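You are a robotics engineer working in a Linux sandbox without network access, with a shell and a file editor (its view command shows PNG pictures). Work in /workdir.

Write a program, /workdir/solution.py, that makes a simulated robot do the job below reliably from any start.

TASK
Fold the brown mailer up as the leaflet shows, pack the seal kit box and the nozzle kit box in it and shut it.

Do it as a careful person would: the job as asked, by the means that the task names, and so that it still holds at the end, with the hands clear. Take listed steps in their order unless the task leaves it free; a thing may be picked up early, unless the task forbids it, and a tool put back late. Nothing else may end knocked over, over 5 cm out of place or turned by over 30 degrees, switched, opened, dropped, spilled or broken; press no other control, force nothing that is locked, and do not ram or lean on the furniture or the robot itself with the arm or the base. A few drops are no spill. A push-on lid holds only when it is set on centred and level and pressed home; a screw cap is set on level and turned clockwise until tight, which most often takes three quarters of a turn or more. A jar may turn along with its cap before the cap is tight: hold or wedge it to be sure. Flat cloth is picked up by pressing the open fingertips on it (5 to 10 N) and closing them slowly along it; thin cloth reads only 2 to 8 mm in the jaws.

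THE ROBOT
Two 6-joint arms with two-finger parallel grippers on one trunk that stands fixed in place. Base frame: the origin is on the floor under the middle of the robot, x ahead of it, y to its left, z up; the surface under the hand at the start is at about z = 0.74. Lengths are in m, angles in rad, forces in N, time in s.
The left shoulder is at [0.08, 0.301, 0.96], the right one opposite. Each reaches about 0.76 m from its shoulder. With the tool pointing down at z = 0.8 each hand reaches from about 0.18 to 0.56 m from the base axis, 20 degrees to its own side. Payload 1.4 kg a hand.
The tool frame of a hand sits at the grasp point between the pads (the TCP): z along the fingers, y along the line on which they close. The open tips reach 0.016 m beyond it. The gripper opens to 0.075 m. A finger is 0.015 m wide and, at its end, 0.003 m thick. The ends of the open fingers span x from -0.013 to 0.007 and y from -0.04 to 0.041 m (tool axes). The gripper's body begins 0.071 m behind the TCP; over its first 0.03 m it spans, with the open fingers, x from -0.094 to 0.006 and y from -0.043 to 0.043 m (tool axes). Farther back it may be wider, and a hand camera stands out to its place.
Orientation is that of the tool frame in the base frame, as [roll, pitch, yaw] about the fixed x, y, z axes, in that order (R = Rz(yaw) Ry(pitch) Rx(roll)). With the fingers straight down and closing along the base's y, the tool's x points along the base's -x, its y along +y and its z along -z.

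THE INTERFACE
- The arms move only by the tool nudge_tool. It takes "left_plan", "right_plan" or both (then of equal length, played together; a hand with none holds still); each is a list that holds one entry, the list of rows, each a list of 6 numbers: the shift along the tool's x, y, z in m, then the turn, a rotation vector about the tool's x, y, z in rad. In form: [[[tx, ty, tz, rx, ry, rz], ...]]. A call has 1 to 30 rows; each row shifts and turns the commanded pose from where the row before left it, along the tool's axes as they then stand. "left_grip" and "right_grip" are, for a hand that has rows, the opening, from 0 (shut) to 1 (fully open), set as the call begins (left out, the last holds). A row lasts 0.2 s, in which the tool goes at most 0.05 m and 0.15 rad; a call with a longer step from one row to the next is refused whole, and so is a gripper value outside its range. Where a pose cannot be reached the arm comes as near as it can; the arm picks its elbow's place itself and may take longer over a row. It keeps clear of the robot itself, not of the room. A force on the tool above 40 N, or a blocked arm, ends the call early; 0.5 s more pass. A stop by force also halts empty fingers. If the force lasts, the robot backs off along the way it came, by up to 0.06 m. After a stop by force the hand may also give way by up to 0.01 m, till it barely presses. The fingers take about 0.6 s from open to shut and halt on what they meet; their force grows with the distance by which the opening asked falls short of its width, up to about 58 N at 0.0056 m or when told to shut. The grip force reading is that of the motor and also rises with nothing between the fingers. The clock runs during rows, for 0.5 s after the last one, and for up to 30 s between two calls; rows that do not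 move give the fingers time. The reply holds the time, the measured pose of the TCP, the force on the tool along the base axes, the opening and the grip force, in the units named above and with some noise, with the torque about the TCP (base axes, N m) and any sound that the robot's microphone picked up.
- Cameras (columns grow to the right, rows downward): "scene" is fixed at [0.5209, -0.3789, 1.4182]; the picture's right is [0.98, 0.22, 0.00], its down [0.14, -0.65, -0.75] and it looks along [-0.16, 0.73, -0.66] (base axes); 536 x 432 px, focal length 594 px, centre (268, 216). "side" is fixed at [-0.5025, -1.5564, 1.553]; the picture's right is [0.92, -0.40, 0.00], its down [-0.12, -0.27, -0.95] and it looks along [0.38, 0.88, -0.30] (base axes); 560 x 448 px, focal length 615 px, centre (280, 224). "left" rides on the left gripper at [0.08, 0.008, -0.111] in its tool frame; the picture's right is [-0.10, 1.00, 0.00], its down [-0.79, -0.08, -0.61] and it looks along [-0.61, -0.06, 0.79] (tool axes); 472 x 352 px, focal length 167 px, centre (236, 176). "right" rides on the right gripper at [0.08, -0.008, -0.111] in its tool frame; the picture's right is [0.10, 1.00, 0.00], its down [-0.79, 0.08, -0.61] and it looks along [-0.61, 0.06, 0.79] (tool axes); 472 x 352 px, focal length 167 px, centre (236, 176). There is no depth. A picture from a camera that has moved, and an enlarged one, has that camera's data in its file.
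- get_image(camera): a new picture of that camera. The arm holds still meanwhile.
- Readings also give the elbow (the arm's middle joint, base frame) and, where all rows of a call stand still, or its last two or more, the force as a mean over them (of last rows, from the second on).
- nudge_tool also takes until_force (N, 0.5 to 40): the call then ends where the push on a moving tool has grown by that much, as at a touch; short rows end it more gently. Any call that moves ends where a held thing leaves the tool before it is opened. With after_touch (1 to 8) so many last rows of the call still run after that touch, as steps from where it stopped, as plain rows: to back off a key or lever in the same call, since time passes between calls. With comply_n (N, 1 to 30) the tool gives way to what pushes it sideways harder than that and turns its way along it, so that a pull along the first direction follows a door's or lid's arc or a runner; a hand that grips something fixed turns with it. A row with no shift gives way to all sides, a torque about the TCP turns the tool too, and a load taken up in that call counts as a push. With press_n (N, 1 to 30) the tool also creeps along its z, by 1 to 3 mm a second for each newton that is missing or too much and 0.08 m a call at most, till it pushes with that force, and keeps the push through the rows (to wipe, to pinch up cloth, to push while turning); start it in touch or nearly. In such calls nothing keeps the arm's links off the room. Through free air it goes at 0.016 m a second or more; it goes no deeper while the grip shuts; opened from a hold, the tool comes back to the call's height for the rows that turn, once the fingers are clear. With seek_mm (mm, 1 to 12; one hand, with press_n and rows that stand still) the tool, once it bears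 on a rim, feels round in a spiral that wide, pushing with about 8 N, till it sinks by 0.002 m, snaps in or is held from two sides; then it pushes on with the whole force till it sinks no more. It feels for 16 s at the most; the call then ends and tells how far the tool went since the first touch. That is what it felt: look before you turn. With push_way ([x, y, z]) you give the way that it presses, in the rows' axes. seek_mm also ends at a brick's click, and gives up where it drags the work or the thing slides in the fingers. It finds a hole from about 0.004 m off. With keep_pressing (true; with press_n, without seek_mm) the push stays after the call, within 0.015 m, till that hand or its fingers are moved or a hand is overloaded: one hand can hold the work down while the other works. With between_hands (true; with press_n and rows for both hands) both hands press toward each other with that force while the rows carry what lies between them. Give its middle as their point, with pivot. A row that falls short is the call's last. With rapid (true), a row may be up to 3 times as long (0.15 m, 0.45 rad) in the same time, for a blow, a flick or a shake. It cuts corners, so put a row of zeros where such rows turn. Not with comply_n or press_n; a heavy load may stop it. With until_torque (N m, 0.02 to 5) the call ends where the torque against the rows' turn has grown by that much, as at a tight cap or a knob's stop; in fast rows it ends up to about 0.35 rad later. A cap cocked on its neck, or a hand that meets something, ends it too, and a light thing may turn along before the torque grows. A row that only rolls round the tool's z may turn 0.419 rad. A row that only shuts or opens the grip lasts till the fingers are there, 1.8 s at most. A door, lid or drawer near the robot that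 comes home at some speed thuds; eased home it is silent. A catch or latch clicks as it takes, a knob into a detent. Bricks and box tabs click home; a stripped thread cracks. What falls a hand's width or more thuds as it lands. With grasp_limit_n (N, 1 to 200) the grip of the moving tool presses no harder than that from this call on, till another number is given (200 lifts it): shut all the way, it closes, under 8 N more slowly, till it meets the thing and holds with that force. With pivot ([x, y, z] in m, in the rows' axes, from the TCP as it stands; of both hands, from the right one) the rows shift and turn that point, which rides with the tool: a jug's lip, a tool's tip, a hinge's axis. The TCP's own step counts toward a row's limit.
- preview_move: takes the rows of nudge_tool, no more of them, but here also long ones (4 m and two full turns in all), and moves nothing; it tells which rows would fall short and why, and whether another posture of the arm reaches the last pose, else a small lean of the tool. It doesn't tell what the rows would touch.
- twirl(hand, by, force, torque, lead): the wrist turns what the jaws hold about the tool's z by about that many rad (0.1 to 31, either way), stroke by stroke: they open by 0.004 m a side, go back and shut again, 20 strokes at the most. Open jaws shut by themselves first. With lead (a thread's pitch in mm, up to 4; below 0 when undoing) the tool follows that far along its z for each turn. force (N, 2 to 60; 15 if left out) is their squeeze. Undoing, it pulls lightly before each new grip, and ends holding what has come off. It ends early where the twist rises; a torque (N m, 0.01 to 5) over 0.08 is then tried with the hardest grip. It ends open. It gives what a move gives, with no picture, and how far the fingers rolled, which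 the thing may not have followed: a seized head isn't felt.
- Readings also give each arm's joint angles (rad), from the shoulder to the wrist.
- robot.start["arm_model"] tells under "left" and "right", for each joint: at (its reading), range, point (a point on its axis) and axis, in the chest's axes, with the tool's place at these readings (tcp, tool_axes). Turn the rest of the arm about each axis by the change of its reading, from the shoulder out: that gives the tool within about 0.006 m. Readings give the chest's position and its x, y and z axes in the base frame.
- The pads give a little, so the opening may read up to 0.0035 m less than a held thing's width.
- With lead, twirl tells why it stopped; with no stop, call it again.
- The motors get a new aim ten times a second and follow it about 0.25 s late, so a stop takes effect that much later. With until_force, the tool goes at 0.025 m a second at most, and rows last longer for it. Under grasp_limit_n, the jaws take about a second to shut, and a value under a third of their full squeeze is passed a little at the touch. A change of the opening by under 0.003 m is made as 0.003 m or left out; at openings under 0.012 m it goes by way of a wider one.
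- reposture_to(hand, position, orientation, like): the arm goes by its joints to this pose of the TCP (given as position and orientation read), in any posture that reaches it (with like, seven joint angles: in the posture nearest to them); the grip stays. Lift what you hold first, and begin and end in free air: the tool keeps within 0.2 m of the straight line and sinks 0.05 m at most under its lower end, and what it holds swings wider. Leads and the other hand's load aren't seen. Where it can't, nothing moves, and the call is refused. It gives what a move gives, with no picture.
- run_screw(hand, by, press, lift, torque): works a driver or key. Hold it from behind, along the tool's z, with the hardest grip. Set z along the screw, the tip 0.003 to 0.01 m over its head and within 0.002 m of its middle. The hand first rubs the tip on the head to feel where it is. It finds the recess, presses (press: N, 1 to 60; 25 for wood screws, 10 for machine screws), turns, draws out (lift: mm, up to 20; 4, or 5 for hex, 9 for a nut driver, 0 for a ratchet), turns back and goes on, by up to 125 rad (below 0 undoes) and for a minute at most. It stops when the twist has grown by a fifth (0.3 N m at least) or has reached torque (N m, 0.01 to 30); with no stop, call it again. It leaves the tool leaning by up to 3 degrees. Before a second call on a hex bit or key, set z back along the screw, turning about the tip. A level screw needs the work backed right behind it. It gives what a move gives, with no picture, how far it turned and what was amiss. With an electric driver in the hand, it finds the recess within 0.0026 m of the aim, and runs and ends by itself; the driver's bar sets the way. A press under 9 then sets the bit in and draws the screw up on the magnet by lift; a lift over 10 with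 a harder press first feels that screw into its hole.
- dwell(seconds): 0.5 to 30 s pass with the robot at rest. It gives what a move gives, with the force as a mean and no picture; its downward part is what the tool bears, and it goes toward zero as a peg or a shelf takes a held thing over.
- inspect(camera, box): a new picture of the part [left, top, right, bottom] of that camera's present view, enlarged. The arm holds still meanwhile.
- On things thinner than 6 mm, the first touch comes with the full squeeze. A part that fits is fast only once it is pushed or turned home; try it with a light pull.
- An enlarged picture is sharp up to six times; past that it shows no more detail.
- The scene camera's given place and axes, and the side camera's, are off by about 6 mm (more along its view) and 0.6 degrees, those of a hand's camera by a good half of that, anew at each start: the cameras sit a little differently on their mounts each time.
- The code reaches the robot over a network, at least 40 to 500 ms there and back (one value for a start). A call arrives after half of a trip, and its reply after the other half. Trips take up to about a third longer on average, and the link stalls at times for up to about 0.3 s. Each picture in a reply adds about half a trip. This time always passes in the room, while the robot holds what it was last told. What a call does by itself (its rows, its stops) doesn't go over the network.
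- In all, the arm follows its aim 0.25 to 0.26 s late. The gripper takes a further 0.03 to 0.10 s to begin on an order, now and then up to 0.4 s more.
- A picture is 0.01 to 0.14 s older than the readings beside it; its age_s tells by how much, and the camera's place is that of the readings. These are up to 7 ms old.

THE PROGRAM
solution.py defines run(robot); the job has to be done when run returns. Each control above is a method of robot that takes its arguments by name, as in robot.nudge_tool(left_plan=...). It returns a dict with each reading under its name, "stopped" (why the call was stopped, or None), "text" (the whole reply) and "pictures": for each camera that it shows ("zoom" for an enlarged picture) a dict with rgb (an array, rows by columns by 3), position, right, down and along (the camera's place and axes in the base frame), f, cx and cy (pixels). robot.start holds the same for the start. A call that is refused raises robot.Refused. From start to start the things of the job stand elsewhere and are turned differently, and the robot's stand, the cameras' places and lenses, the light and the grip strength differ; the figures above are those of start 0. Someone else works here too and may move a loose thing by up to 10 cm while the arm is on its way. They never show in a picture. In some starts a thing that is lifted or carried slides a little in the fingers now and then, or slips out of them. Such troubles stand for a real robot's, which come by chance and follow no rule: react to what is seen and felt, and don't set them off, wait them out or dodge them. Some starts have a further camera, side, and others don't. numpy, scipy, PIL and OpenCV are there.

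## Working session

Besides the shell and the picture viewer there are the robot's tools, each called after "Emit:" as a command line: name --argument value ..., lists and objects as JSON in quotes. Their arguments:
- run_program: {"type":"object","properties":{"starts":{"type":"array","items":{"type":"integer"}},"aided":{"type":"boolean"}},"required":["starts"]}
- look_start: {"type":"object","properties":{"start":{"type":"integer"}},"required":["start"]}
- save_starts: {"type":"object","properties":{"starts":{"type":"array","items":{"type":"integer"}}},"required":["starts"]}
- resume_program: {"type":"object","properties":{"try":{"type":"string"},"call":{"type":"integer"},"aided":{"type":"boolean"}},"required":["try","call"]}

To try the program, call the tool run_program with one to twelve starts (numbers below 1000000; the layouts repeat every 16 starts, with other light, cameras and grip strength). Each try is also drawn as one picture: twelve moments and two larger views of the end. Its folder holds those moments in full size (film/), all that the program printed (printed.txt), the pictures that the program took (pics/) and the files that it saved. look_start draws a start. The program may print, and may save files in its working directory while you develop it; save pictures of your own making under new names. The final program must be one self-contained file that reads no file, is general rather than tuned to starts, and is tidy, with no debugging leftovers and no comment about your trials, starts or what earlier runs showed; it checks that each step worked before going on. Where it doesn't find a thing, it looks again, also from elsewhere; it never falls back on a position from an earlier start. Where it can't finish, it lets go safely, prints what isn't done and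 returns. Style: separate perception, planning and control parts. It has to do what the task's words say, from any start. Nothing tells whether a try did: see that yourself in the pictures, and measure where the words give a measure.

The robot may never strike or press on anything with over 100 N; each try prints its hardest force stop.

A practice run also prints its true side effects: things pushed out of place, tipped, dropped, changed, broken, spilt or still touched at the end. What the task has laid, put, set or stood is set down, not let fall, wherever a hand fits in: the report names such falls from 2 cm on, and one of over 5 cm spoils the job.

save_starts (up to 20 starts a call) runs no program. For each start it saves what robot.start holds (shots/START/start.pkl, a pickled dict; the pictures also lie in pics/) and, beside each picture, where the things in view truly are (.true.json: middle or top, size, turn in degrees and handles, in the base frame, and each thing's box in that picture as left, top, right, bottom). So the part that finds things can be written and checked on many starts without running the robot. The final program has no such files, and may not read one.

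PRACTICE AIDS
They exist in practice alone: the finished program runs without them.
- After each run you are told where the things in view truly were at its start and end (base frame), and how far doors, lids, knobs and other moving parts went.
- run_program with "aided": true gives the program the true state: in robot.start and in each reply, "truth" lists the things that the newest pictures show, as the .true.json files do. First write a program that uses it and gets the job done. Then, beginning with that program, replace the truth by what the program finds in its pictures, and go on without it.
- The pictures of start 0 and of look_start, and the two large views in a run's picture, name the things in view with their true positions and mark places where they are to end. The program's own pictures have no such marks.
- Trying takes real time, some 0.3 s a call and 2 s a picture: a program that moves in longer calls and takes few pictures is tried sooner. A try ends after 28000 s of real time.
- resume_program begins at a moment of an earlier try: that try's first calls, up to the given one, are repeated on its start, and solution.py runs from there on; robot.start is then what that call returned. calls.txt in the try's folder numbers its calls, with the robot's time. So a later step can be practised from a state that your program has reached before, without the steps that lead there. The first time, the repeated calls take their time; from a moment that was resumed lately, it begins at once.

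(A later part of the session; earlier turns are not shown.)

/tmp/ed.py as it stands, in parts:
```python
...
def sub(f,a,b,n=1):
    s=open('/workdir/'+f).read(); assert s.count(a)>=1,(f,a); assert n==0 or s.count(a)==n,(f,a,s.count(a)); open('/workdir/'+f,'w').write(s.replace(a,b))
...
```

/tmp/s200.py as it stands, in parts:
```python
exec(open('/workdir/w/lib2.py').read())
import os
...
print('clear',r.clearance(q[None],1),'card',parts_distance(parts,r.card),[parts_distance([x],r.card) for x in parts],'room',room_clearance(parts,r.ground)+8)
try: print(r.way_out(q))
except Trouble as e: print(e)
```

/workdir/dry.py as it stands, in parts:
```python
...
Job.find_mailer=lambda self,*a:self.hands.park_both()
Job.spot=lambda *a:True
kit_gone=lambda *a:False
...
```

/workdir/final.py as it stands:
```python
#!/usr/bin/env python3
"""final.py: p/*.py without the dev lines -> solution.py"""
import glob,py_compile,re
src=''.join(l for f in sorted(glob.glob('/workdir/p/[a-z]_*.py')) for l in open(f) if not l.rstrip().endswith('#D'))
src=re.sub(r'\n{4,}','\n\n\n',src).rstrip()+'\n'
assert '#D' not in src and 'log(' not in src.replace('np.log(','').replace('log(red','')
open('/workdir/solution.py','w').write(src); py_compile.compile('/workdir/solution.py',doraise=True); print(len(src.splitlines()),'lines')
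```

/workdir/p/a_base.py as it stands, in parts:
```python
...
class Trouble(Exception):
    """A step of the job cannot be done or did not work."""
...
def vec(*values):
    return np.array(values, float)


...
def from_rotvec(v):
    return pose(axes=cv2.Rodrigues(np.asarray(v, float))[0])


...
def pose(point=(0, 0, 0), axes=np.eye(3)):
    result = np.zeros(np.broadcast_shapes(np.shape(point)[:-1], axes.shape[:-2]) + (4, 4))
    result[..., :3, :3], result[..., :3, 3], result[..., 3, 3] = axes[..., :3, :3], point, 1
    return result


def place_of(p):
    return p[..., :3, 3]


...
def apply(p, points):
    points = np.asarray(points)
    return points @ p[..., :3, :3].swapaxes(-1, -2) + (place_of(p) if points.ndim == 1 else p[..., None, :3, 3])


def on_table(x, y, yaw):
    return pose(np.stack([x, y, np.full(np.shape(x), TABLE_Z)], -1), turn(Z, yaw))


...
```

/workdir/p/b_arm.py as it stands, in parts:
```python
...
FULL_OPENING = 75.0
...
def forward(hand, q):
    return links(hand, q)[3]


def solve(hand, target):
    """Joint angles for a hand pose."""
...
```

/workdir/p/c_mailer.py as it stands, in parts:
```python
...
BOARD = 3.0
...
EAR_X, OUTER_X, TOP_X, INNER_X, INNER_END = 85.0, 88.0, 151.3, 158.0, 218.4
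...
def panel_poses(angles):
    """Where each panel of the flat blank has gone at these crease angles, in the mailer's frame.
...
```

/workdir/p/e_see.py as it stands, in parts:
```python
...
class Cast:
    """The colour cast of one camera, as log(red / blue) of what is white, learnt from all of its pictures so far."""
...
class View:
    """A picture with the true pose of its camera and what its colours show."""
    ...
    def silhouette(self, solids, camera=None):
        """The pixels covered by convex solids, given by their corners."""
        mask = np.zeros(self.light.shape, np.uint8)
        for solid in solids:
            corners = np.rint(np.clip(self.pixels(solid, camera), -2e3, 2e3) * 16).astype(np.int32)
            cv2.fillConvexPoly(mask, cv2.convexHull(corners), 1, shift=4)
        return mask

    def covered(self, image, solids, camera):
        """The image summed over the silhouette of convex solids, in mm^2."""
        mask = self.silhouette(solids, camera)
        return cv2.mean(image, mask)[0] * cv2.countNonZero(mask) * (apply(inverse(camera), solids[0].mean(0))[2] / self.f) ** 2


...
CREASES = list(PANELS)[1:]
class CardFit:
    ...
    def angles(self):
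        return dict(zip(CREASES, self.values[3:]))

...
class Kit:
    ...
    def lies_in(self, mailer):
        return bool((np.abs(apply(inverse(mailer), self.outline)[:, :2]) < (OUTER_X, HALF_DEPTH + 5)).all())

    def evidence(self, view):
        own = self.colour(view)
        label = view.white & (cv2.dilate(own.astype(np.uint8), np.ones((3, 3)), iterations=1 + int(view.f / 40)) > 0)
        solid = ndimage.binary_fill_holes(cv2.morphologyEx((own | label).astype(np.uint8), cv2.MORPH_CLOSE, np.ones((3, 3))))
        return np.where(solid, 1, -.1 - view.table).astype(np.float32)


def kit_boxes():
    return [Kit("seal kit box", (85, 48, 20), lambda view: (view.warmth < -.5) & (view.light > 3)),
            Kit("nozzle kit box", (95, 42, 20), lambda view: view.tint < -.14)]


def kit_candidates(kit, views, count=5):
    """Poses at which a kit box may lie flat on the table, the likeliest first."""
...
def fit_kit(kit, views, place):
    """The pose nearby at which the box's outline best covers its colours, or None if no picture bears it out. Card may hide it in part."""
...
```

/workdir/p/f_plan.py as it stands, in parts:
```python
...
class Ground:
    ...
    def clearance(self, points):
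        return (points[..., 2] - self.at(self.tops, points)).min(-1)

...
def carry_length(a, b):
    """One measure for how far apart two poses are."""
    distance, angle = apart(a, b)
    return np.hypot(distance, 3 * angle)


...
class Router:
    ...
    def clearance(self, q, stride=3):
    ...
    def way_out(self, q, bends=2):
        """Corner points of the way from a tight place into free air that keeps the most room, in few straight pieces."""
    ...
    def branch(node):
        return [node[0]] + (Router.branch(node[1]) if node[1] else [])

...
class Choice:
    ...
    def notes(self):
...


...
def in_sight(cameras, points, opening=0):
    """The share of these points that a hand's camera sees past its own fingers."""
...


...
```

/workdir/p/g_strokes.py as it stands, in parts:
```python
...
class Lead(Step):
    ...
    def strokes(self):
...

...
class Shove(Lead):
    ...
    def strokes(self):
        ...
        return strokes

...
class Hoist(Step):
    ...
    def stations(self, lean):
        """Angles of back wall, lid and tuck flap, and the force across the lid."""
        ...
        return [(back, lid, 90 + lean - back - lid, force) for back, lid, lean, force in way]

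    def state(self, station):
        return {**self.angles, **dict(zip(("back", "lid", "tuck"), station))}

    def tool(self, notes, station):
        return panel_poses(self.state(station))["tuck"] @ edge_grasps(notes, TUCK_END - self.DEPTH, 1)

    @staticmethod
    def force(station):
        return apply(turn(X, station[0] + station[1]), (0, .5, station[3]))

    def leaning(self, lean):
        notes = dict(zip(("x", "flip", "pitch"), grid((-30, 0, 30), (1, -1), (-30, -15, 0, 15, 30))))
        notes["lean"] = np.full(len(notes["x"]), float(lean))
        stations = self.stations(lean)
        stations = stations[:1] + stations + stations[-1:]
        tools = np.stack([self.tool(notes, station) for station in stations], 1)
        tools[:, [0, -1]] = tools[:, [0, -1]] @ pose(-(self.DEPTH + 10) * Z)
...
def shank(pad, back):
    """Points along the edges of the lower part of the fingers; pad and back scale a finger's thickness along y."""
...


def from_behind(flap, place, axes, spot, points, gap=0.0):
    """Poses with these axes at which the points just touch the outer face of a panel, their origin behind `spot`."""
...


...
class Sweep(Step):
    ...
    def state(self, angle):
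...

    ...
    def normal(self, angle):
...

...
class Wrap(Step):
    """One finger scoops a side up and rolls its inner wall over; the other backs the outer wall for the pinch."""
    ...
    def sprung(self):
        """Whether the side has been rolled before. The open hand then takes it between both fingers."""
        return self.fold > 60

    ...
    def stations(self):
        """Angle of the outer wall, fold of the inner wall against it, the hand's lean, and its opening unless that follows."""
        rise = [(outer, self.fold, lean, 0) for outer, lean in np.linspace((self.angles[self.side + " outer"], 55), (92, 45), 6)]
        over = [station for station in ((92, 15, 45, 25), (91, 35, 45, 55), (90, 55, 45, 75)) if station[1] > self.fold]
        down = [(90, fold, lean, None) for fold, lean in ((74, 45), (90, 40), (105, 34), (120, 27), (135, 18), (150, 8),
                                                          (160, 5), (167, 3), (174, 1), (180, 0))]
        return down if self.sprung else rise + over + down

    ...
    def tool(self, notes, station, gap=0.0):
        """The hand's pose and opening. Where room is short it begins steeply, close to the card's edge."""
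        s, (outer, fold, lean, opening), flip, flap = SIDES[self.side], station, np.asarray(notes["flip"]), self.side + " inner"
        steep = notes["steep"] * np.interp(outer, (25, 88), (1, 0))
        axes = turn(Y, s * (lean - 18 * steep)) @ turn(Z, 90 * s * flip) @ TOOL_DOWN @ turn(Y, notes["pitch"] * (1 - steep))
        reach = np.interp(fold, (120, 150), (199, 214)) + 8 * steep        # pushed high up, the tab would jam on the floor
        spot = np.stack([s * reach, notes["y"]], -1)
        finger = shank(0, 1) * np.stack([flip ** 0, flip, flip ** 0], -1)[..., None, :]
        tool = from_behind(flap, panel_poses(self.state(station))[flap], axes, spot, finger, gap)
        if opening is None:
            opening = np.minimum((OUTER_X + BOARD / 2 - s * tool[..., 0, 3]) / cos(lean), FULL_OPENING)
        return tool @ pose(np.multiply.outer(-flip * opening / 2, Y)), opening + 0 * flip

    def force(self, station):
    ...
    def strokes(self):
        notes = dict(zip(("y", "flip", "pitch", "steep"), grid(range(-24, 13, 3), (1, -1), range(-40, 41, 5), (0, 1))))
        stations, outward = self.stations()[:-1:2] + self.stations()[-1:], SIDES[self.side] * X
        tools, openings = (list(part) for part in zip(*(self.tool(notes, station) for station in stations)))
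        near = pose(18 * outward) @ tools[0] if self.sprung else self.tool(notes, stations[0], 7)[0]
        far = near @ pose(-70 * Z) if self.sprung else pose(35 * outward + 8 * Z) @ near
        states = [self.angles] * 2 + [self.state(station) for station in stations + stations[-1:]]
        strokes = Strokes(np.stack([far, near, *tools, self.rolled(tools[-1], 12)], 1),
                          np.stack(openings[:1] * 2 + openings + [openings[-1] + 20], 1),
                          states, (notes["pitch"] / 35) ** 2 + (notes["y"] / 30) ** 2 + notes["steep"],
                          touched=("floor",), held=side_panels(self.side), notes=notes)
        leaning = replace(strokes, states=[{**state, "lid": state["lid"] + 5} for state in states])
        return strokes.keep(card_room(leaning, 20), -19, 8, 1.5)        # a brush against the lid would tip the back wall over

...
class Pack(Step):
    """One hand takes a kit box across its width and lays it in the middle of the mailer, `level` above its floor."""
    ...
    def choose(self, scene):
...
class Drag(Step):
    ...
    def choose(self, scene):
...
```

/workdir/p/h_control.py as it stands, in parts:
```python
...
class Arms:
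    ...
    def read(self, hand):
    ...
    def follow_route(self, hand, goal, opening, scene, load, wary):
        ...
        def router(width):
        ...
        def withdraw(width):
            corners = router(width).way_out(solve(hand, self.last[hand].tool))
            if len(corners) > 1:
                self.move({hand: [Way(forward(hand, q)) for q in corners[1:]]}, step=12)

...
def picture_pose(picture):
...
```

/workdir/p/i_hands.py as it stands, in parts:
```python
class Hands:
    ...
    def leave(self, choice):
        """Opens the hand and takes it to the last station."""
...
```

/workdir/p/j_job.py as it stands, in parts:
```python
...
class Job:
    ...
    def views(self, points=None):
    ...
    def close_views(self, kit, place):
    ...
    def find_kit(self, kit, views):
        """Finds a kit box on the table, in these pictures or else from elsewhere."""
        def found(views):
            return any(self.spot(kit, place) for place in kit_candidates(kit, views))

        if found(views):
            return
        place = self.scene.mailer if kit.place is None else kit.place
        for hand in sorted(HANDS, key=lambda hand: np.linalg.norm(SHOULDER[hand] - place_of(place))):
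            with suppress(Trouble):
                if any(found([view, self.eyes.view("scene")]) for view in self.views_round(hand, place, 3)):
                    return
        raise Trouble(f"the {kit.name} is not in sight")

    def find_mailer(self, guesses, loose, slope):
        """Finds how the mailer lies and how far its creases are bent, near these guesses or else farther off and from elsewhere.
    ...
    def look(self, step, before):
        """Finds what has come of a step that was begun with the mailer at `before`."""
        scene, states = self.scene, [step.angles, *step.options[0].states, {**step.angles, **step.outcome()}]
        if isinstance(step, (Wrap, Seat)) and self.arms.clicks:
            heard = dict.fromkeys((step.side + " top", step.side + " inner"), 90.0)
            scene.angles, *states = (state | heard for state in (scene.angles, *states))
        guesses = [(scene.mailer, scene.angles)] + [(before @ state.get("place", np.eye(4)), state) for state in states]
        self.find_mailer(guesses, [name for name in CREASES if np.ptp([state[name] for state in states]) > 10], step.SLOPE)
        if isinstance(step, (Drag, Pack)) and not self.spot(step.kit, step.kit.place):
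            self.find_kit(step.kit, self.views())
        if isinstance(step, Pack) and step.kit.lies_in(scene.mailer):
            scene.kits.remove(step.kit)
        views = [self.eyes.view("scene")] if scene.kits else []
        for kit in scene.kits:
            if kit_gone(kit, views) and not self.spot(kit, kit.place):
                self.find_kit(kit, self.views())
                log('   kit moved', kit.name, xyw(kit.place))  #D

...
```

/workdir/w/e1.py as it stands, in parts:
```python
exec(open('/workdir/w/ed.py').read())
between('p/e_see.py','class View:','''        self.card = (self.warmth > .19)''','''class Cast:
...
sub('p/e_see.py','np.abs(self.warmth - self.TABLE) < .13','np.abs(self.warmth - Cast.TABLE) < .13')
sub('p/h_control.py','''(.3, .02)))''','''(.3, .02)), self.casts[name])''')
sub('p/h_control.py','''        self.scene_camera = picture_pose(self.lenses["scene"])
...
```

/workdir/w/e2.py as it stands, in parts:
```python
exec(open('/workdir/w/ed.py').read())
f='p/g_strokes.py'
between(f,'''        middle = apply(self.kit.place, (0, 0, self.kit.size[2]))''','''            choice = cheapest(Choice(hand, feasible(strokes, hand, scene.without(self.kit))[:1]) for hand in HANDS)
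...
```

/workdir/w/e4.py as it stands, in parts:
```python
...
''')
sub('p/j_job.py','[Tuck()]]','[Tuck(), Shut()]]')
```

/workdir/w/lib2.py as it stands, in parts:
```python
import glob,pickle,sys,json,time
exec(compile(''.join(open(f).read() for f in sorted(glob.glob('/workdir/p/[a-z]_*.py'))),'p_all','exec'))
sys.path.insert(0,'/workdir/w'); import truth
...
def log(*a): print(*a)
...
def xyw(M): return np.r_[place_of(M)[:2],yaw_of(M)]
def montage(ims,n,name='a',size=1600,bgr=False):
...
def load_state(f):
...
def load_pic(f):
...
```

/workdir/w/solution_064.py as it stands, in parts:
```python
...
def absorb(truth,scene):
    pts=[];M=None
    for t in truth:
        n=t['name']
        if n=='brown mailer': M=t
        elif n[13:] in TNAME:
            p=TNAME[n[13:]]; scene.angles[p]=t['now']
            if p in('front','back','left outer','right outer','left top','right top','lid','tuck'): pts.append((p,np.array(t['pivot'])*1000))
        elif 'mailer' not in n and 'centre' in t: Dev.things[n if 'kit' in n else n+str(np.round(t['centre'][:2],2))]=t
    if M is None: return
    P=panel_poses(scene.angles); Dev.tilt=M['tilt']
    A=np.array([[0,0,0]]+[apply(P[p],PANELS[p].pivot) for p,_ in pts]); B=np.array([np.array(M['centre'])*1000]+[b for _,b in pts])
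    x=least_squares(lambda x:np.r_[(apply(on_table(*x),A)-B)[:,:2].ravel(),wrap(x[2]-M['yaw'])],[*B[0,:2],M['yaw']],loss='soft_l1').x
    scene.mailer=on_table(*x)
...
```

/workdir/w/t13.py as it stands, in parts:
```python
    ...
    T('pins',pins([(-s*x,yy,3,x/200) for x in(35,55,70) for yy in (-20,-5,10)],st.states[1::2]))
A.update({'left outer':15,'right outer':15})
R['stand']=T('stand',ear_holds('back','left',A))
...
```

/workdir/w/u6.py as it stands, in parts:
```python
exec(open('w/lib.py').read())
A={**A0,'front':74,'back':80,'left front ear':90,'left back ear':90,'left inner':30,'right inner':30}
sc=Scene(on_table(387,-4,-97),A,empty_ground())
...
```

```bash
cd /workdir && cp -r p w/p_107 && cat > /tmp/e.py <<'E'
exec(open('/workdir/w/ed.py').read())
# --- way out of a trap
sub('p/f_plan.py','''    @staticmethod
    def line(a, b):
''','''    def escape(self, q):
        """As way_out, for a hand that has to leave. Where straight pieces do not serve it winds its way out, with less room if need be."""
        with suppress(Trouble):
            return self.way_out(q)
        here, shares = self.clearance(q[None], 1)[0], np.linspace(.2, 1, 5)[:, None]
        nodes, promise = [(q, None)], [here]
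        for attempt in range(150):
            number = np.argmax(promise)
            tool, promise[number] = forward(self.hand, nodes[number][0]), promise[number] - 4
            shifts, swings = (self.random.normal(0, spread, (24, 1, 3)) * shares for spread in (22, .15))
            paths = solve(self.hand, pose(shifts) @ tool @ pose(axes=from_rotvec(swings.reshape(-1, 3))).reshape(24, -1, 4, 4))
            room = self.clearance(paths.reshape(-1, 6), 2).reshape(24, -1)
            usable = room.min(1) > min(here - 1.5, 3) - max(attempt - 60, 0) / 4
            for end, left in sorted(zip(paths[usable, -1], room[usable, -1]), key=lambda pair: -pair[1]):
                nodes.append((end, nodes[number]))
                promise.append(left + .1 * carry_length(forward(self.hand, q), forward(self.hand, end)))
                if left > self.ROOM + 6:
                    return self.branch(nodes[-1])[::-1]
        raise Trouble(f"the {self.hand} hand has no clear way out")

    @staticmethod
    def line(a, b):
''')
sub('p/h_control.py','corners = router(width).way_out(','corners = router(width).escape(')
# --- a look at the packed box while the hand is still over it
sub('p/j_job.py','''        self.find_mailer(guesses, [name for name in CREASES if np.ptp([state[name] for state in states]) > 10], step.SLOPE)
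        if isinstance(step, (Drag, Pack)) and not self.spot(step.kit, step.kit.place):
''','''        from_above = self.views(apply(step.kit.place, step.kit.corners * 1.4)) if isinstance(step, Pack) else None
        self.find_mailer(guesses, [name for name in CREASES if np.ptp([state[name] for state in states]) > 10], step.SLOPE)
        if isinstance(step, (Drag, Pack)) and not any(self.spot(step.kit, step.kit.place, views) for views in (None, from_above)):
''')
# --- the side wall
sub('p/g_strokes.py','''        rise = [(outer, self.fold, lean, 0) for outer, lean in np.linspace((self.angles[self.side + " outer"], 55), (92, 45), 6)]
''','''        rest = self.angles[self.side + " outer"]
        rise = [(outer, self.fold, lean, 0) for outer, lean in np.linspace((rest, 55), (92, 45), 6)]
        lift = [(outer, 74, lean, None) for outer, lean in np.linspace((min(rest, 70), 55), (88, 52), 4)]
''')
sub('p/g_strokes.py','return down if self.sprung else rise + over + down','return (lift if self.sprung else rise + over) + down')
sub('p/g_strokes.py','''        """Whether the side has been rolled before. The open hand then takes it between both fingers."""''','''        """Whether the side has been rolled before. The open hand then takes it between both fingers, and the backing one lifts it."""''')
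sub('p/g_strokes.py','''        reach = np.interp(fold, (120, 150), (199, 214)) + 8 * steep        # pushed high up, the tab would jam on the floor
        spot = np.stack([s * reach, notes["y"]], -1)
        finger = shank(0, 1) * np.stack([flip ** 0, flip, flip ** 0], -1)[..., None, :]
        tool = from_behind(flap, panel_poses(self.state(station))[flap], axes, spot, finger, gap)
''','''        reach = np.interp(fold, (120, 150), (199, 214)) + 8 * steep        # pushed high up, the tab would jam on the floor
        reach -= np.interp(outer, (45, 80), (0, 8)) * np.interp(fold, (74, 120), (1, 0))        # lest the finger slip over the edge
        finger = shank(0, 1) * np.stack([flip ** 0, flip, flip ** 0], -1)[..., None, :]
        if self.sprung and outer < 90:
            flap, reach, finger, opening = self.side + " outer", OUTER_X + 48 + 0 * reach, finger * (1, -1, 1), FULL_OPENING
            flip = -flip
        tool = from_behind(flap, panel_poses(self.state(station))[flap], axes, np.stack([s * reach, notes["y"]], -1), finger, gap)
''')
sub('p/g_strokes.py','''        near = pose(18 * outward) @ tools[0] if self.sprung else self.tool(notes, stations[0], 7)[0]
''','''        near = self.tool(notes, stations[0], 10 if self.sprung else 7)[0]
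''')
E
python3 /tmp/e.py; grep -n "def from_rotvec" -A4 p/a_base.py; grep -n "^def pose" -A12 p/a_base.py
sed -i 's/^try: print(r.way_out(q))/t=time.time(); c=r.escape(q); print(time.time()-t,len(c)); [print(place_of(forward("left",x)),apart(forward("left",x),T),r.clearance(x[None],1)) for x in c]\ntry: pass/' /tmp/s200.py
cat > /tmp/w2.py <<'E'
import sys
old=len(sys.argv)>1
s=open('/workdir/w/lib2.py').read()
exec(s.replace('/workdir/p/','/workdir/w/p_107/') if old else s)
for r in ('106_start114','106_start130','106_start132','106_start115','106_start134','106_start128'):
    sc,K,d=load_state(f'/workdir/runs/{r}/15.st'); sc0,_,_=load_state(f'/workdir/runs/{r}/14.st'); base=sc0.angles; out=[]
    for a in ({},{'right outer':38,'right top':3,'right inner':70},{'right outer':51,'right top':90,'right inner':10}):
        sc.angles=base|a; c=Wrap('right',angles=dict(sc.angles)).choose(sc)
        out.append(c and (round(c.cost,1),{k:float(v) for k,v in c.notes.items()}.values()))
    print(r,*[o and (o[0],list(o[1])) for o in out],flush=True)
E
export OMP_NUM_THREADS=1 OPENBLAS_NUM_THREADS=1; (python3 /tmp/w2.py old > /tmp/old.txt 2>&1 &) ; python3 /tmp/s200.py | tail -8; python3 /tmp/w2.py; echo old; cat /tmp/old.txt
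```

```text
72:def from_rotvec(v):
73-    return pose(axes=cv2.Rodrigues(np.asarray(v, float))[0])
74-
75-
76-def to_rotvec(p):
80:def pose(point=(0, 0, 0), axes=np.eye(3)):
81-    result = np.zeros(np.broadcast_shapes(np.shape(point)[:-1], axes.shape[:-2]) + (4, 4))
82-    result[..., :3, :3], result[..., :3, 3], result[..., 3, 3] = axes[..., :3, :3], point, 1
83-    return result
84-
85-
86-def place_of(p):
87-    return p[..., :3, 3]
88-
89-
90-def inverse(p):
91-    return pose(axes=p.swapaxes(-1, -2)) @ pose(-place_of(p))
92-
/workdir/runs/104_start104 dict_keys(['dev', 'aim', 'last', 'models', 'grips', 'mailer', 'angles', 'w', 'ground', 'kits', 'cam', 'casts', 'lookouts', 'lenses'])
[[  0.16  -0.42   0.89 693.67]
 [ -0.97   0.11   0.22  38.28]
 [ -0.19  -0.9   -0.39 749.95]
 [  0.     0.     0.     1.  ]] [ 0.51  1.31  1.2  -0.41  2.26  1.72] 0.3418804633308987 [-2.58 -1.53  0.04 -1.53  0.04 -2.06] [3.02 2.06 3.05 1.53 3.11 2.06]
[ 215.8  -469.96  981.5 ]
clear [8.11] card [13.5] [array([48.], dtype=float32), array([48.], dtype=float32), array([13.5], dtype=float32), array([24.97], dtype=float32), array([64.07], dtype=float32)] room [8.11]
106_start114 (5.6, [-6.0, 1.0, -30.0, 0.0]) (5.3, [-6.0, 1.0, -30.0, 0.0]) (5.3, [-6.0, 1.0, -30.0, 0.0])
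106_start130 (5.7, [-6.0, 1.0, -30.0, 0.0]) (5.3, [-6.0, 1.0, -30.0, 0.0]) (5.3, [-6.0, 1.0, -30.0, 0.0])
106_start132 (6.3, [-6.0, 1.0, -30.0, 0.0]) (3.8, [-6.0, 1.0, -30.0, 0.0]) (3.8, [-6.0, 1.0, -30.0, 0.0])
106_start115 (5.0, [-12.0, 1.0, -25.0, 0.0]) (6.1, [-12.0, 1.0, -25.0, 0.0]) (6.0, [-12.0, 1.0, -25.0, 0.0])
106_start134 (6.1, [-6.0, 1.0, -30.0, 0.0]) (4.3, [-6.0, 1.0, -30.0, 0.0]) (4.3, [-6.0, 1.0, -30.0, 0.0])
106_start128 (9.0, [6.0, 1.0, -35.0, 0.0]) (7.8, [6.0, 1.0, -35.0, 0.0]) (7.8, [6.0, 1.0, -35.0, 0.0])
old
106_start114 (5.6, [-6.0, 1.0, -30.0, 0.0]) (5.4, [-6.0, 1.0, -30.0, 0.0]) (5.4, [-6.0, 1.0, -30.0, 0.0])
106_start130 (5.7, [-6.0, 1.0, -30.0, 0.0]) (5.6, [-6.0, 1.0, -30.0, 0.0]) (5.6, [-6.0, 1.0, -30.0, 0.0])
106_start132 (6.3, [-6.0, 1.0, -30.0, 0.0]) (5.7, [-6.0, 1.0, -30.0, 0.0]) (5.7, [-6.0, 1.0, -30.0, 0.0])
106_start115 (5.0, [-12.0, 1.0, -25.0, 0.0]) (5.1, [-12.0, 1.0, -25.0, 0.0]) (5.1, [-12.0, 1.0, -25.0, 0.0])
106_start134 (6.1, [-6.0, 1.0, -30.0, 0.0]) (5.8, [-6.0, 1.0, -30.0, 0.0]) (5.8, [-6.0, 1.0, -30.0, 0.0])
106_start128 (9.0, [6.0, 1.0, -35.0, 0.0]) (7.8, [6.0, 1.0, -35.0, 0.0]) (7.8, [6.0, 1.0, -35.0, 0.0])
Traceback (most recent call last):
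  File "/tmp/s200.py", line 19, in <module>
    t=time.time(); c=r.escape(q); print(time.time()-t,len(c)); [print(place_of(forward("left",x)),apart(forward("left",x),T),r.clearance(x[None],1)) for x in c]
                     ~~~~~~~~^^^
  File "p_all", line 1121, in escape
  File "p_all", line 73, in from_rotvec
cv2.error: OpenCV(4.12.0) /io/opencv/modules/calib3d/src/calibration_base.cpp:131: error: (-2:Unspecified error) in function 'void cv::Rodrigues(cv::InputArray, cv::OutputArray, cv::OutputArray)'
> Input matrix must be 1x3 or 3x1 for a rotation vector, or 3x3 for a rotation matrix:
>     '((srcSz == Size(3, 1) || srcSz == Size(1, 3)) && srccn == 1) || (srcSz == Size(1, 1) && srccn == 3) || (srcSz == Size(3, 3) && srccn == 1)'
> where
>     'srcSz' is [3 x 120]
```

```bash
cd /workdir && cat > /tmp/k.py <<'E'
exec(open('/workdir/w/lib2.py').read())
r='/workdir/runs/107_start209/pics/'
K=kit_boxes(); kit=K[0]
M=on_table(376,-81,-50); place=on_table(370,-83,129)@pose(3*Z)
cast=Cast()
for n in (664,665,666,646):
    v=load_pic(r+f'{n}_zoom.png'); e=kit.evidence(v)
    print(n,(e>0).sum(),v.covered(np.float32(~v.card),apply(place,kit.corners)[None],v.camera),v.covered(np.maximum(e,0),apply(place,kit.corners)[None],v.camera),v.covered(np.ones_like(e),apply(place,kit.corners)[None],v.camera))
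def lab(f):
    im=cv2.resize(cv2.imread(f),(400,320)); cv2.putText(im,f.split('/')[-1][:-4],(5,20),0,.6,(0,255,255),2); return im
fs=[f for f in sorted(glob.glob(r+'*.png')) if int(f.split('/')[-1][:3])>=680 and ('left' in f or 'right' in f)]
montage([lab(f) for f in fs],3,'b',1200,bgr=True)
import os
for k in range(200,212):
    fs=glob.glob(f'/workdir/runs/107_start{k}/pics/*.png'); t=[os.path.getmtime(f) for f in fs]; print(k,len(fs),time.strftime('%H:%M',time.gmtime(min(t))),time.strftime('%H:%M',time.gmtime(max(t))),end=' | ')
E
python3 /tmp/k.py; sed -n 8,84p p/e_see.py | grep -v '#D$'
```

```text
664 132 2.1100839305511148 1.1509548712096993 4597.2974072352745
665 2825 1106.838285905942 918.3019552670444 4848.959386449026
666 1724 1369.7878230341396 324.8412133079475 5513.34510406371
646 9693 0.0 0.0 0.0
200 506 00:00 00:00 | 201 303 00:00 00:00 | 202 342 00:00 00:00 | 203 305 00:00 00:00 | 204 292 00:00 00:00 | 205 296 00:00 00:00 | 206 336 00:00 00:00 | 207 319 00:00 00:00 | 208 277 00:00 00:00 | 209 312 00:00 00:00 | 210 318 00:00 00:00 | 211 282 00:00 00:00 | class Cast:
    """The colour cast of one camera, as log(red / blue) of what is white, learnt from all of its pictures so far."""
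    CARD, GREY, TABLE = .37, .04, -.31          # log(red / blue) in white light
    CASTS = np.arange(-.25, .42, .01)

    def __init__(self):
        self.shares = 0

    def of(self, warmth):
        """The cast of a further picture. It differs a little from the camera's with the light."""
        warmth, levels = np.sort(warmth[::4, ::4], None), np.add.outer((self.CARD, self.TABLE, self.GREY), self.CASTS)
        shares = (np.searchsorted(warmth, levels + .03) - np.searchsorted(warmth, levels - .03)) / len(warmth)
        self.shares = self.shares + shares
        usual = self.CASTS[((1, 1, 1.1) @ np.sqrt(self.shares) * (1 - ((self.CASTS - .08) / .8) ** 2)).argmax()]
        return self.CASTS[np.where(np.abs(self.CASTS - usual - .01) < .055, np.sqrt(shares[:2]).sum(0), -1).argmax()]


def unburnt(red, green, blue, cast):
    """The log colours of an overexposed picture: where card or table run out of range in a colour, it is made up from the others."""
    card, table = (red > FULL) & (blue < FULL - .015), (blue > FULL) & (red < FULL - .015)
    red, blue = np.where(card, np.maximum(red, blue + Cast.CARD + cast), red), np.where(table,
                                                                                        np.maximum(blue, red - Cast.TABLE - cast), blue)
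    return red, np.where((card | table) & (green > FULL), np.maximum(green, (red + blue) / 2 + .04), green), blue


class View:
    """A picture with the true pose of its camera and what its colours show."""

    def __init__(self, picture, camera, spread, cast):
        self.camera, self.f, self.centre = camera, picture["f"], vec(picture["cx"], picture["cy"]) - .5
        self.spread = np.repeat(vec(*spread), 3)        # how far the camera's pose may be off, in mm and degrees
        red, green, blue = np.log(cv2.GaussianBlur(picture["rgb"].astype(np.float32), (0, 0), .7) + 8).transpose(2, 0, 1)
        cast = float(cast.of(red - blue))
        if ((np.abs(red - blue - cast - Cast.TABLE) < .13) & (blue > FULL - .13) & (red < FULL)).mean() > .04:
            red, green, blue = unburnt(red, green, blue, cast)
        self.warmth, self.light = red - blue - cast, (red + green + blue) / 3
        self.tint = green - (red + blue) / 2
        self.card = (self.warmth > .19) & (self.warmth < .85) & (np.abs(self.tint - .07) < .13)
        self.table = (np.abs(self.warmth - Cast.TABLE) < .13) & (np.abs(self.tint - .02) < .09) & (red < FULL)
        brighter = self.light - np.median(self.light[self.table | self.card])
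        self.white = (np.abs(self.warmth) < .18) & (brighter > .2)
        floor = (np.abs(self.warmth - .07) < .12) & (self.tint > .05) & (brighter > -.6)
        self.evidence = self.card.astype(np.float32) - (self.table | floor)

    def pixels(self, points, camera=None):
        local = apply(inverse(self.camera if camera is None else camera), points)
        return self.centre + self.f * local[..., :2] / np.maximum(local[..., 2:], 1)

    @staticmethod
    def sample(image, pixels, outside=np.nan):
        return cv2.remap(image.astype(np.float32, copy=False), np.atleast_3d(pixels).astype(np.float32), None,
                         cv2.INTER_LINEAR, borderValue=outside)

    def from_above(self, image, cells, height=0.0):
        """The image laid out on a map of the plane at this height above the table."""
        points = np.concatenate([cells, np.full(cells.shape[:2] + (1,), TABLE_Z + height)], -1)
        return self.sample(image, self.pixels(points), 0)

    def steepness(self, cells):
        """How far the picture can be trusted for these cells of the table: not at all at a grazing angle."""
        slope = (self.camera[2, 3] - TABLE_Z) / (np.linalg.norm(cells - place_of(self.camera)[:2], axis=-1) + 1)
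        return np.clip(2 * slope - .6, 0, 1).astype(np.float32)

    def silhouette(self, solids, camera=None):
        """The pixels covered by convex solids, given by their corners."""
        mask = np.zeros(self.light.shape, np.uint8)
        for solid in solids:
            corners = np.rint(np.clip(self.pixels(solid, camera), -2e3, 2e3) * 16).astype(np.int32)
            cv2.fillConvexPoly(mask, cv2.convexHull(corners), 1, shift=4)
        return mask

    def covered(self, image, solids, camera):
        """The image summed over the silhouette of convex solids, in mm^2."""
        mask = self.silhouette(solids, camera)
        return cv2.mean(image, mask)[0] * cv2.countNonZero(mask) * (apply(inverse(camera), solids[0].mean(0))[2] / self.f) ** 2
```

View /workdir/w/b.png

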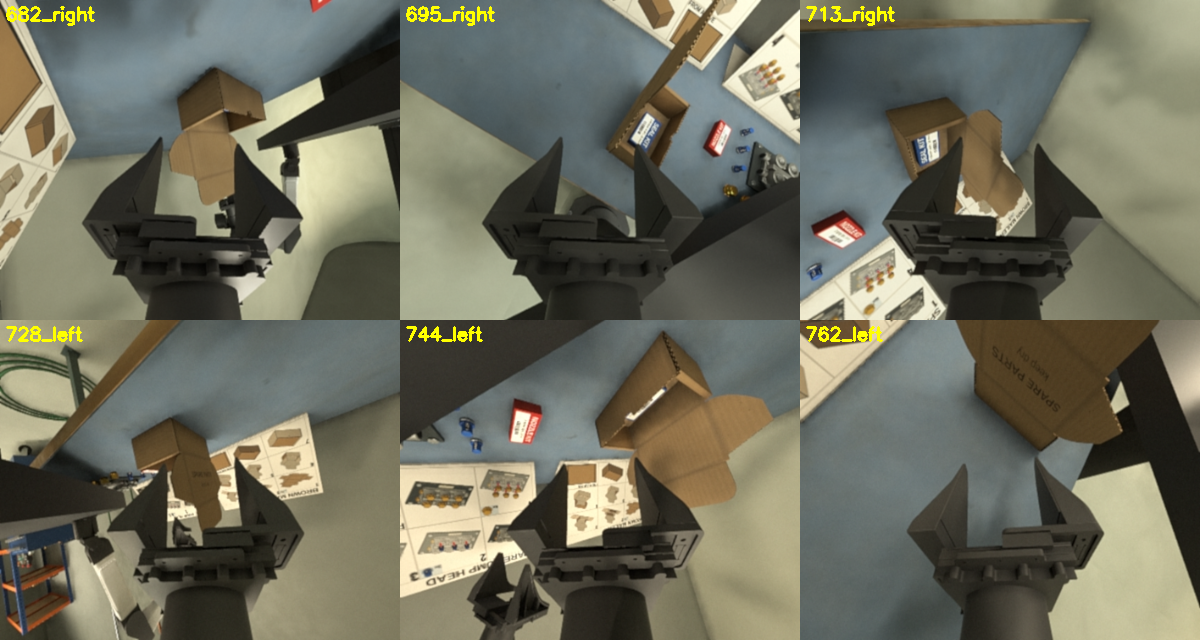

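```bash
cd /workdir && cat > /tmp/e.py <<'E'
exec(open('/workdir/w/ed.py').read())
sub('p/f_plan.py','''            paths = solve(self.hand, pose(shifts) @ tool @ pose(axes=from_rotvec(swings.reshape(-1, 3))).reshape(24, -1, 4, 4))
            room = self.clearance(paths.reshape(-1, 6), 2).reshape(24, -1)
''','''            paths = solve(self.hand, pose(shifts) @ tool @ pose(axes=Rotation.from_rotvec(swings).as_matrix()))
            paths, room = paths.reshape(24, -1, 6), self.clearance(paths, 2).reshape(24, -1)
''')
sub('p/f_plan.py','''(self.random.normal(0, spread, (24, 1, 3)) * shares for spread in (22, .15))''','''((self.random.normal(0, spread, (24, 1, 3)) * shares).reshape(-1, 3) for spread in (22, .15))''')
sub('p/j_job.py','''        from_above = self.views(apply(step.kit.place, step.kit.corners * 1.4)) if isinstance(step, Pack) else None
''','''        kit = getattr(step, "kit", None)
        from_above = kit and self.close_views(kit, kit.place)        # the card may hide the box once the hand has left
''')
sub('p/j_job.py','''        if isinstance(step, (Drag, Pack)) and not any(self.spot(step.kit, step.kit.place, views) for views in (None, from_above)):
''','''        if kit and not (self.spot(kit, kit.place) or self.spot(kit, kit.place, from_above)):
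''')
sub('p/j_job.py','''            self.find_kit(step.kit, self.views())
''','''            self.find_kit(kit, self.views())
''')
sub('p/j_job.py','''        if isinstance(step, Pack) and step.kit.lies_in(scene.mailer):
            scene.kits.remove(step.kit)
''','''        if isinstance(step, Pack) and kit.lies_in(scene.mailer):
            scene.kits.remove(kit)
''')
sub('p/j_job.py','''        """Finds a kit box on the table, in these pictures or else from elsewhere."""
        def found(views):
            return any(self.spot(kit, place) for place in kit_candidates(kit, views))
''','''        """Finds a kit box where it was last, or anywhere on the table, in these pictures or else from elsewhere."""
        def found(views):
            places = itertools.chain([] if kit.place is None else [kit.place], kit_candidates(kit, views))
            return any(self.spot(kit, place) for place in places)
''')
E
python3 /tmp/e.py; grep -n "def look" -A24 p/j_job.py; export OMP_NUM_THREADS=1 OPENBLAS_NUM_THREADS=1
cat >> /tmp/s200.py <<'E'
for seed in (1,2,3,4):
    r.random=np.random.default_rng(seed); t=time.time(); c=r.escape(q); print(seed,round(time.time()-t,1),len(c),[round(float(r.clearance(x[None],1)[0])) for x in c],place_of(forward('left',c[-1])))
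kit=K[0]; pk=Pack(kit,0,angles=dict(sc.angles)); st=pk.strokes()
sel=slice(0,None); pts=apply(pose((0,-3,BOARD)),kit.corners*1.4)
print(np.c_[np.degrees(np.arcsin(st.notes['grasp'][:,0,2])),in_sight(st.tools[:,-1]@mount,pts,56)][:42:2].T)
E
python3 /tmp/s200.py | tail -22
cat > /tmp/k2.py <<'E'
exec(open('/workdir/w/lib2.py').read())
r='/workdir/runs/107_start209/pics/'
kit=kit_boxes()[0]; place=on_table(370,-83,129)@pose(3*Z)
for n in ('695_right','713_right'):
    v=load_pic(r+n+'.png')
    ps=list(kit_candidates(kit,[v])); print(n,[xyw(p).round() for p in ps])
    for p in [place]+ps[:1]:
        f=fit_kit(kit,[v],p); print('  ',f if f is None else xyw(f))
E
python3 /tmp/k2.py
```

```text
164:    def look(self, step, before):
165-        """Finds what has come of a step that was begun with the mailer at `before`."""
166-        scene, states = self.scene, [step.angles, *step.options[0].states, {**step.angles, **step.outcome()}]
167-        if isinstance(step, (Wrap, Seat)) and self.arms.clicks:
168-            heard = dict.fromkeys((step.side + " top", step.side + " inner"), 90.0)
169-            scene.angles, *states = (state | heard for state in (scene.angles, *states))
170-        guesses = [(scene.mailer, scene.angles)] + [(before @ state.get("place", np.eye(4)), state) for state in states]
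171-        kit = getattr(step, "kit", None)
172-        from_above = kit and self.close_views(kit, kit.place)        # the card may hide the box once the hand has left
173-        self.find_mailer(guesses, [name for name in CREASES if np.ptp([state[name] for state in states]) > 10], step.SLOPE)
174-        if kit and not (self.spot(kit, kit.place) or self.spot(kit, kit.place, from_above)):
175-            self.find_kit(kit, self.views())
176-        if isinstance(step, Pack) and kit.lies_in(scene.mailer):
177-            scene.kits.remove(kit)
178-        views = [self.eyes.view("scene")] if scene.kits else []
179-        for kit in scene.kits:
180-            if kit_gone(kit, views) and not self.spot(kit, kit.place):
181-                self.find_kit(kit, self.views())
182-                log('   kit moved', kit.name, xyw(kit.place))  #D
183-
184-    def check(self, hand, kit=None):
185-        """With a hand poised, makes sure that the mailer, or else this kit box, is where it was when the step was planned."""
186-        scene = self.scene
187-        if kit:
188-            planned, views = kit.place, self.close_views(kit, kit.place)
/workdir/runs/104_start104 dict_keys(['dev', 'aim', 'last', 'models', 'grips', 'mailer', 'angles', 'w', 'ground', 'kits', 'cam', 'casts', 'lookouts', 'lenses'])
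[[  0.16  -0.42   0.89 693.67]
 [ -0.97   0.11   0.22  38.28]
 [ -0.19  -0.9   -0.39 749.95]
 [  0.     0.     0.     1.  ]] [ 0.51  1.31  1.2  -0.41  2.26  1.72] 0.3418804633308987 [-2.58 -1.53  0.04 -1.53  0.04 -2.06] [3.02 2.06 3.05 1.53 3.11 2.06]
[ 215.8  -469.96  981.5 ]
clear [8.11] card [13.5] [array([48.], dtype=float32), array([48.], dtype=float32), array([13.5], dtype=float32), array([24.97], dtype=float32), array([64.07], dtype=float32)] room [8.11]
0.6865170001983643 2
[693.67  38.28 749.95] (1.1718571004216928e-13, 1.7075472925031877e-06) [8.11]
[728.5   67.33 763.88] (47.450052885652724, 23.092582555044086) [23.88]
1 0.7 2 [8, 18] [713.01  14.7  770.07]
2 0.7 2 [8, 19] [697.8   45.55 758.98]
3 0.7 2 [8, 20] [706.43  40.29 764.69]
4 0.7 3 [8, 18, 19] [714.84  39.42 778.03]
[[ 50.    45.    40.    35.    30.    25.    20.    15.    10.     5.     0.    -5.   -10.   -15.   -20.   -25.   -30.   -35.   -40.   -45.   -50.  ]
 [  0.75   0.75   0.88   0.88   1.     1.     1.     0.88   0.88   0.75   0.75   0.75   0.75   0.75   0.75   0.75   0.75   0.75   0.75   0.75   0.75]]
695_right [array([ 551., -254.,  120.]), array([ 546., -244.,   30.]), array([ 319., -326.,  135.]), array([ 311., -311.,   30.]), array([ 304., -296.,   30.])]
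    fit_kit seal kit box [370.06 -57.2  133.  ] [6.89]
    fit_kit seal kit box [370.06 -57.2  133.  ] []
   None
    fit_kit seal kit box [ 571.25 -288.39  120.  ] [0.]
    fit_kit seal kit box [ 571.25 -288.39  120.  ] []
   None
713_right [array([314., -39.,  45.]), array([299., -29.,  45.]), array([284., -16.,  45.]), array([271.,  -4.,  45.]), array([264.,   6.,  45.])]
    fit_kit seal kit box [402.09 -86.7  141.  ] [-1.91]
    fit_kit seal kit box [402.09 -86.7  141.  ] []
   None
    fit_kit seal kit box [367.49 -64.21  45.  ] [16.62]
    fit_kit seal kit box [367.49 -64.21  45.  ] []
   None
```

```bash
cd /workdir && cat > /tmp/k3.py <<'E'
exec(open('/workdir/w/lib2.py').read())
r='/workdir/runs/107_start209/pics/'
kit=kit_boxes()[0]; place=on_table(370,-83,129)@pose(3*Z); ims=[]
fs=sorted(glob.glob(r+'*.png'))
casts={'left':Cast(),'right':Cast()}
for f in fs:
    for h in casts:
        if f.endswith(h+'.png'): View({'rgb':cv2.imread(f)[...,::-1],'f':1,'cx':0,'cy':0},None,(0,0),casts[h])
for n,h in (('695_right','right'),('713_right','right'),('665_zoom','left'),('666_zoom','right'),('655_zoom','right'),('698_zoom','right')):
    p=json.load(open(r+n+'.json')); p['rgb']=cv2.imread(r+n+'.png')[...,::-1]; v=View(p,picture_pose(p),(0,0),casts[h]); im=p['rgb'].copy()
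    e=kit.evidence(v); im[e>0]=im[e>0]*.5+(128,0,128); 
    m=v.silhouette(apply(place,kit.corners)[None]); im[cv2.morphologyEx(m,cv2.MORPH_GRADIENT,np.ones((2,2)))>0]=(0,255,0); ims.append(im)
montage(ims,3,'b',1416)
E
python3 /tmp/k3.py
```

```text
(no output)
```

View /workdir/w/b.png

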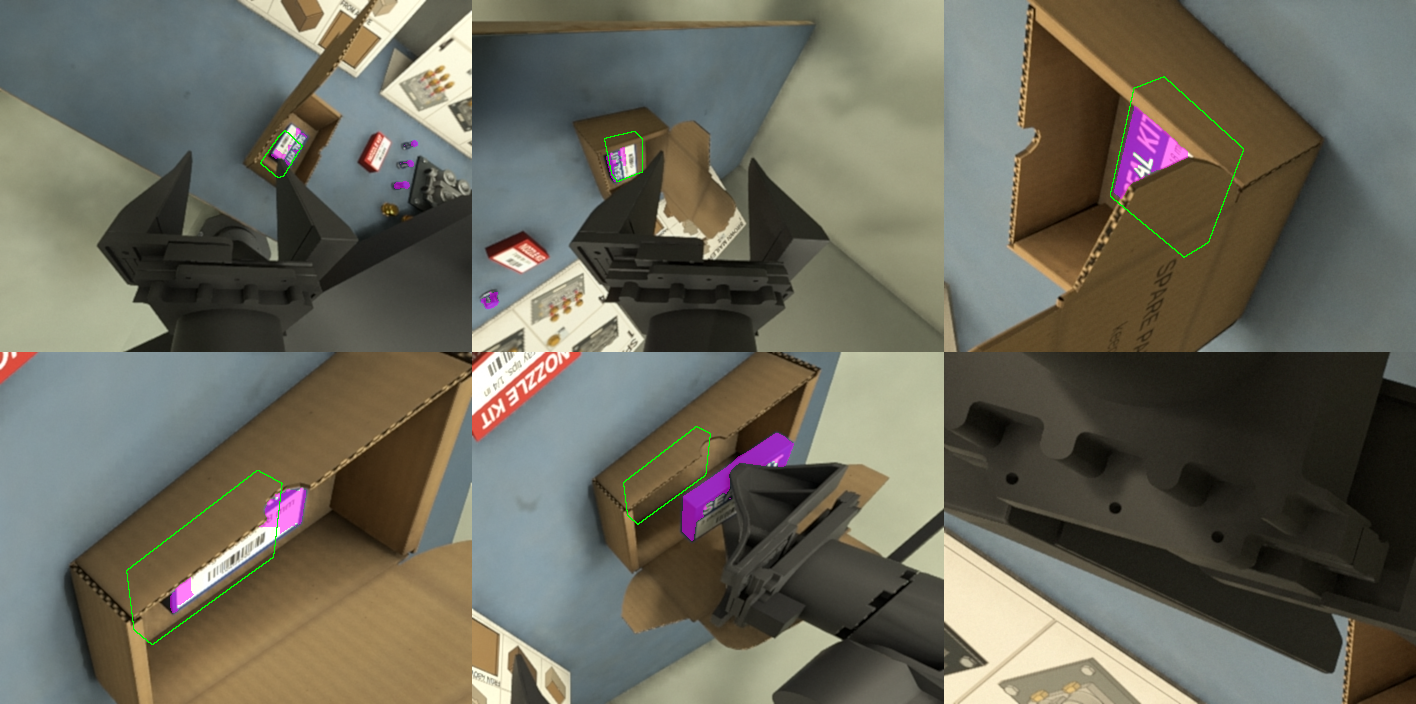

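```bash
cd /workdir && cat > /tmp/e.py <<'E'
exec(open('/workdir/w/ed.py').read())
sub('p/j_job.py','''        for kit in scene.kits:
            if kit_gone(kit, views) and not self.spot(kit, kit.place):
                self.find_kit(kit, self.views())
                log('   kit moved', kit.name, xyw(kit.place))  #D
''','''        for box in scene.kits:
            if kit_gone(box, views) and not self.spot(box, box.place):
                self.find_kit(box, self.views())
''')
E
python3 /tmp/e.py; export OMP_NUM_THREADS=1 OPENBLAS_NUM_THREADS=1
cat > /tmp/g.py <<'E'
exec(open('/workdir/w/lib2.py').read())
sc,K,d=load_state('/workdir/runs/106_start115/14.st')
for side,flip,pitch,a in (('right',1,-25,(38,3,70)),('left',-1,-25,(51,90,10)),('right',1,-25,(21,1,1))):
    w=Wrap(side,angles=sc.angles|dict(zip((side+' outer',side+' top',side+' inner'),a))); notes=dict(y=-6.,flip=float(flip),pitch=float(pitch),steep=0.)
    print(side,a)
    for s in w.stations()[:13 if a[2]==1 else 6]:
        T,o=w.tool(notes,s); print('  ',np.round(s[:3]),round(float(o)),'push',apply(T,vec(0,flip*o/2,0))[::2].round(),'back',apply(T,vec(0,-flip*o/2,0))[::2].round())
E
sed -i 's/^Job.spot=lambda \*a:True/Job.spot=lambda *a:True\nJob.close_views=lambda *a:[]/' dry.py
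(timeout 100 ./dry.py runs/106_start115/14.st 19 > /tmp/dry.txt 2>&1 &); python3 /tmp/g.py; ./final.py; python3 w/tidy.py | tail -6; for i in $(seq 90); do grep -q "^calls" /tmp/dry.txt && break; sleep 1; done; grep -E "STEP|ABORT|calls|TROUBLE|Error" /tmp/dry.txt | cut -c1-120
```

```text
right (38, 3, 70)
   [38. 74. 55.] 75 push [84. 91.] back [127.  30.]
   [55. 74. 54.] 75 push [ 74. 100.] back [118.  39.]
   [71. 74. 53.] 75 push [ 61. 106.] back [106.  46.]
   [88. 74. 52.] 75 push [ 47. 108.] back [93. 49.]
   [90 74 45] 54 push [51. 80.] back [90. 42.]
   [90 90 40] 57 push [46. 69.] back [90. 33.]
left (51, 90, 10)
   [51. 74. 55.] 75 push [-77.  99.] back [-120.   37.]
   [63. 74. 54.] 75 push [-68. 104.] back [-112.   43.]
   [76. 74. 53.] 75 push [-58. 107.] back [-103.   47.]
   [88. 74. 52.] 75 push [-47. 108.] back [-93.  49.]
   [90 74 45] 54 push [-51.  80.] back [-90.  42.]
   [90 90 40] 57 push [-46.  69.] back [-90.  33.]
right (21, 1, 1)
   [21.  2. 55.] 0 push [196.  31.] back [196.  31.]
   [35.  2. 53.] 0 push [182.  61.] back [182.  61.]
   [49.  2. 51.] 0 push [162.  83.] back [162.  83.]
   [64.  2. 49.] 0 push [138.  96.] back [138.  96.]
   [78.  2. 47.] 0 push [113. 102.] back [113. 102.]
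   [92.  2. 45.] 0 push [ 88. 105.] back [ 88. 105.]
   [92 15 45] 25 push [ 79. 104.] back [97. 87.]
   [91 35 45] 55 push [ 68. 100.] back [106.  61.]
   [90 55 45] 75 push [58. 92.] back [111.  38.]
   [90 74 45] 54 push [51. 80.] back [90. 42.]
   [90 90 40] 57 push [46. 69.] back [90. 33.]
   [ 90 105  34] 56 push [43. 58.] back [90. 26.]
   [ 90 120  27] 51 push [44. 46.] back [90. 23.]
3193 lines
  unused local force 2057 {'notes'}
  unused local rate 2165 {'scene'}
undefined set()
attrs never read set()
self attrs not defined set()
longest 142 0 1
STEP rolling in the right side wall right 5.0 y=-12.0 flip=1.0 pitch=-25.0 steep=0.0
STEP locking the right side wall right 0.1 at=[2.6 2.3 0. ]
STEP drawing the seal kit box nearer left 4.6 at=[ 6.  -2.3  0. ] out=[-0.1 -1.   0. ] kit=[675.2  36.  740. ]
STEP moving the mailer left 0.1 x=-28.0 flip=-1.0 pitch=0.0
STEP packing the seal kit box left 2.1
STEP drawing the nozzle kit box nearer right 0.7 at=[-4.2 -2.3  0. ] out=[0. 0. 0.] kit=[ 223.7 -329.7  740. ]
calls 722 took 42.99
```

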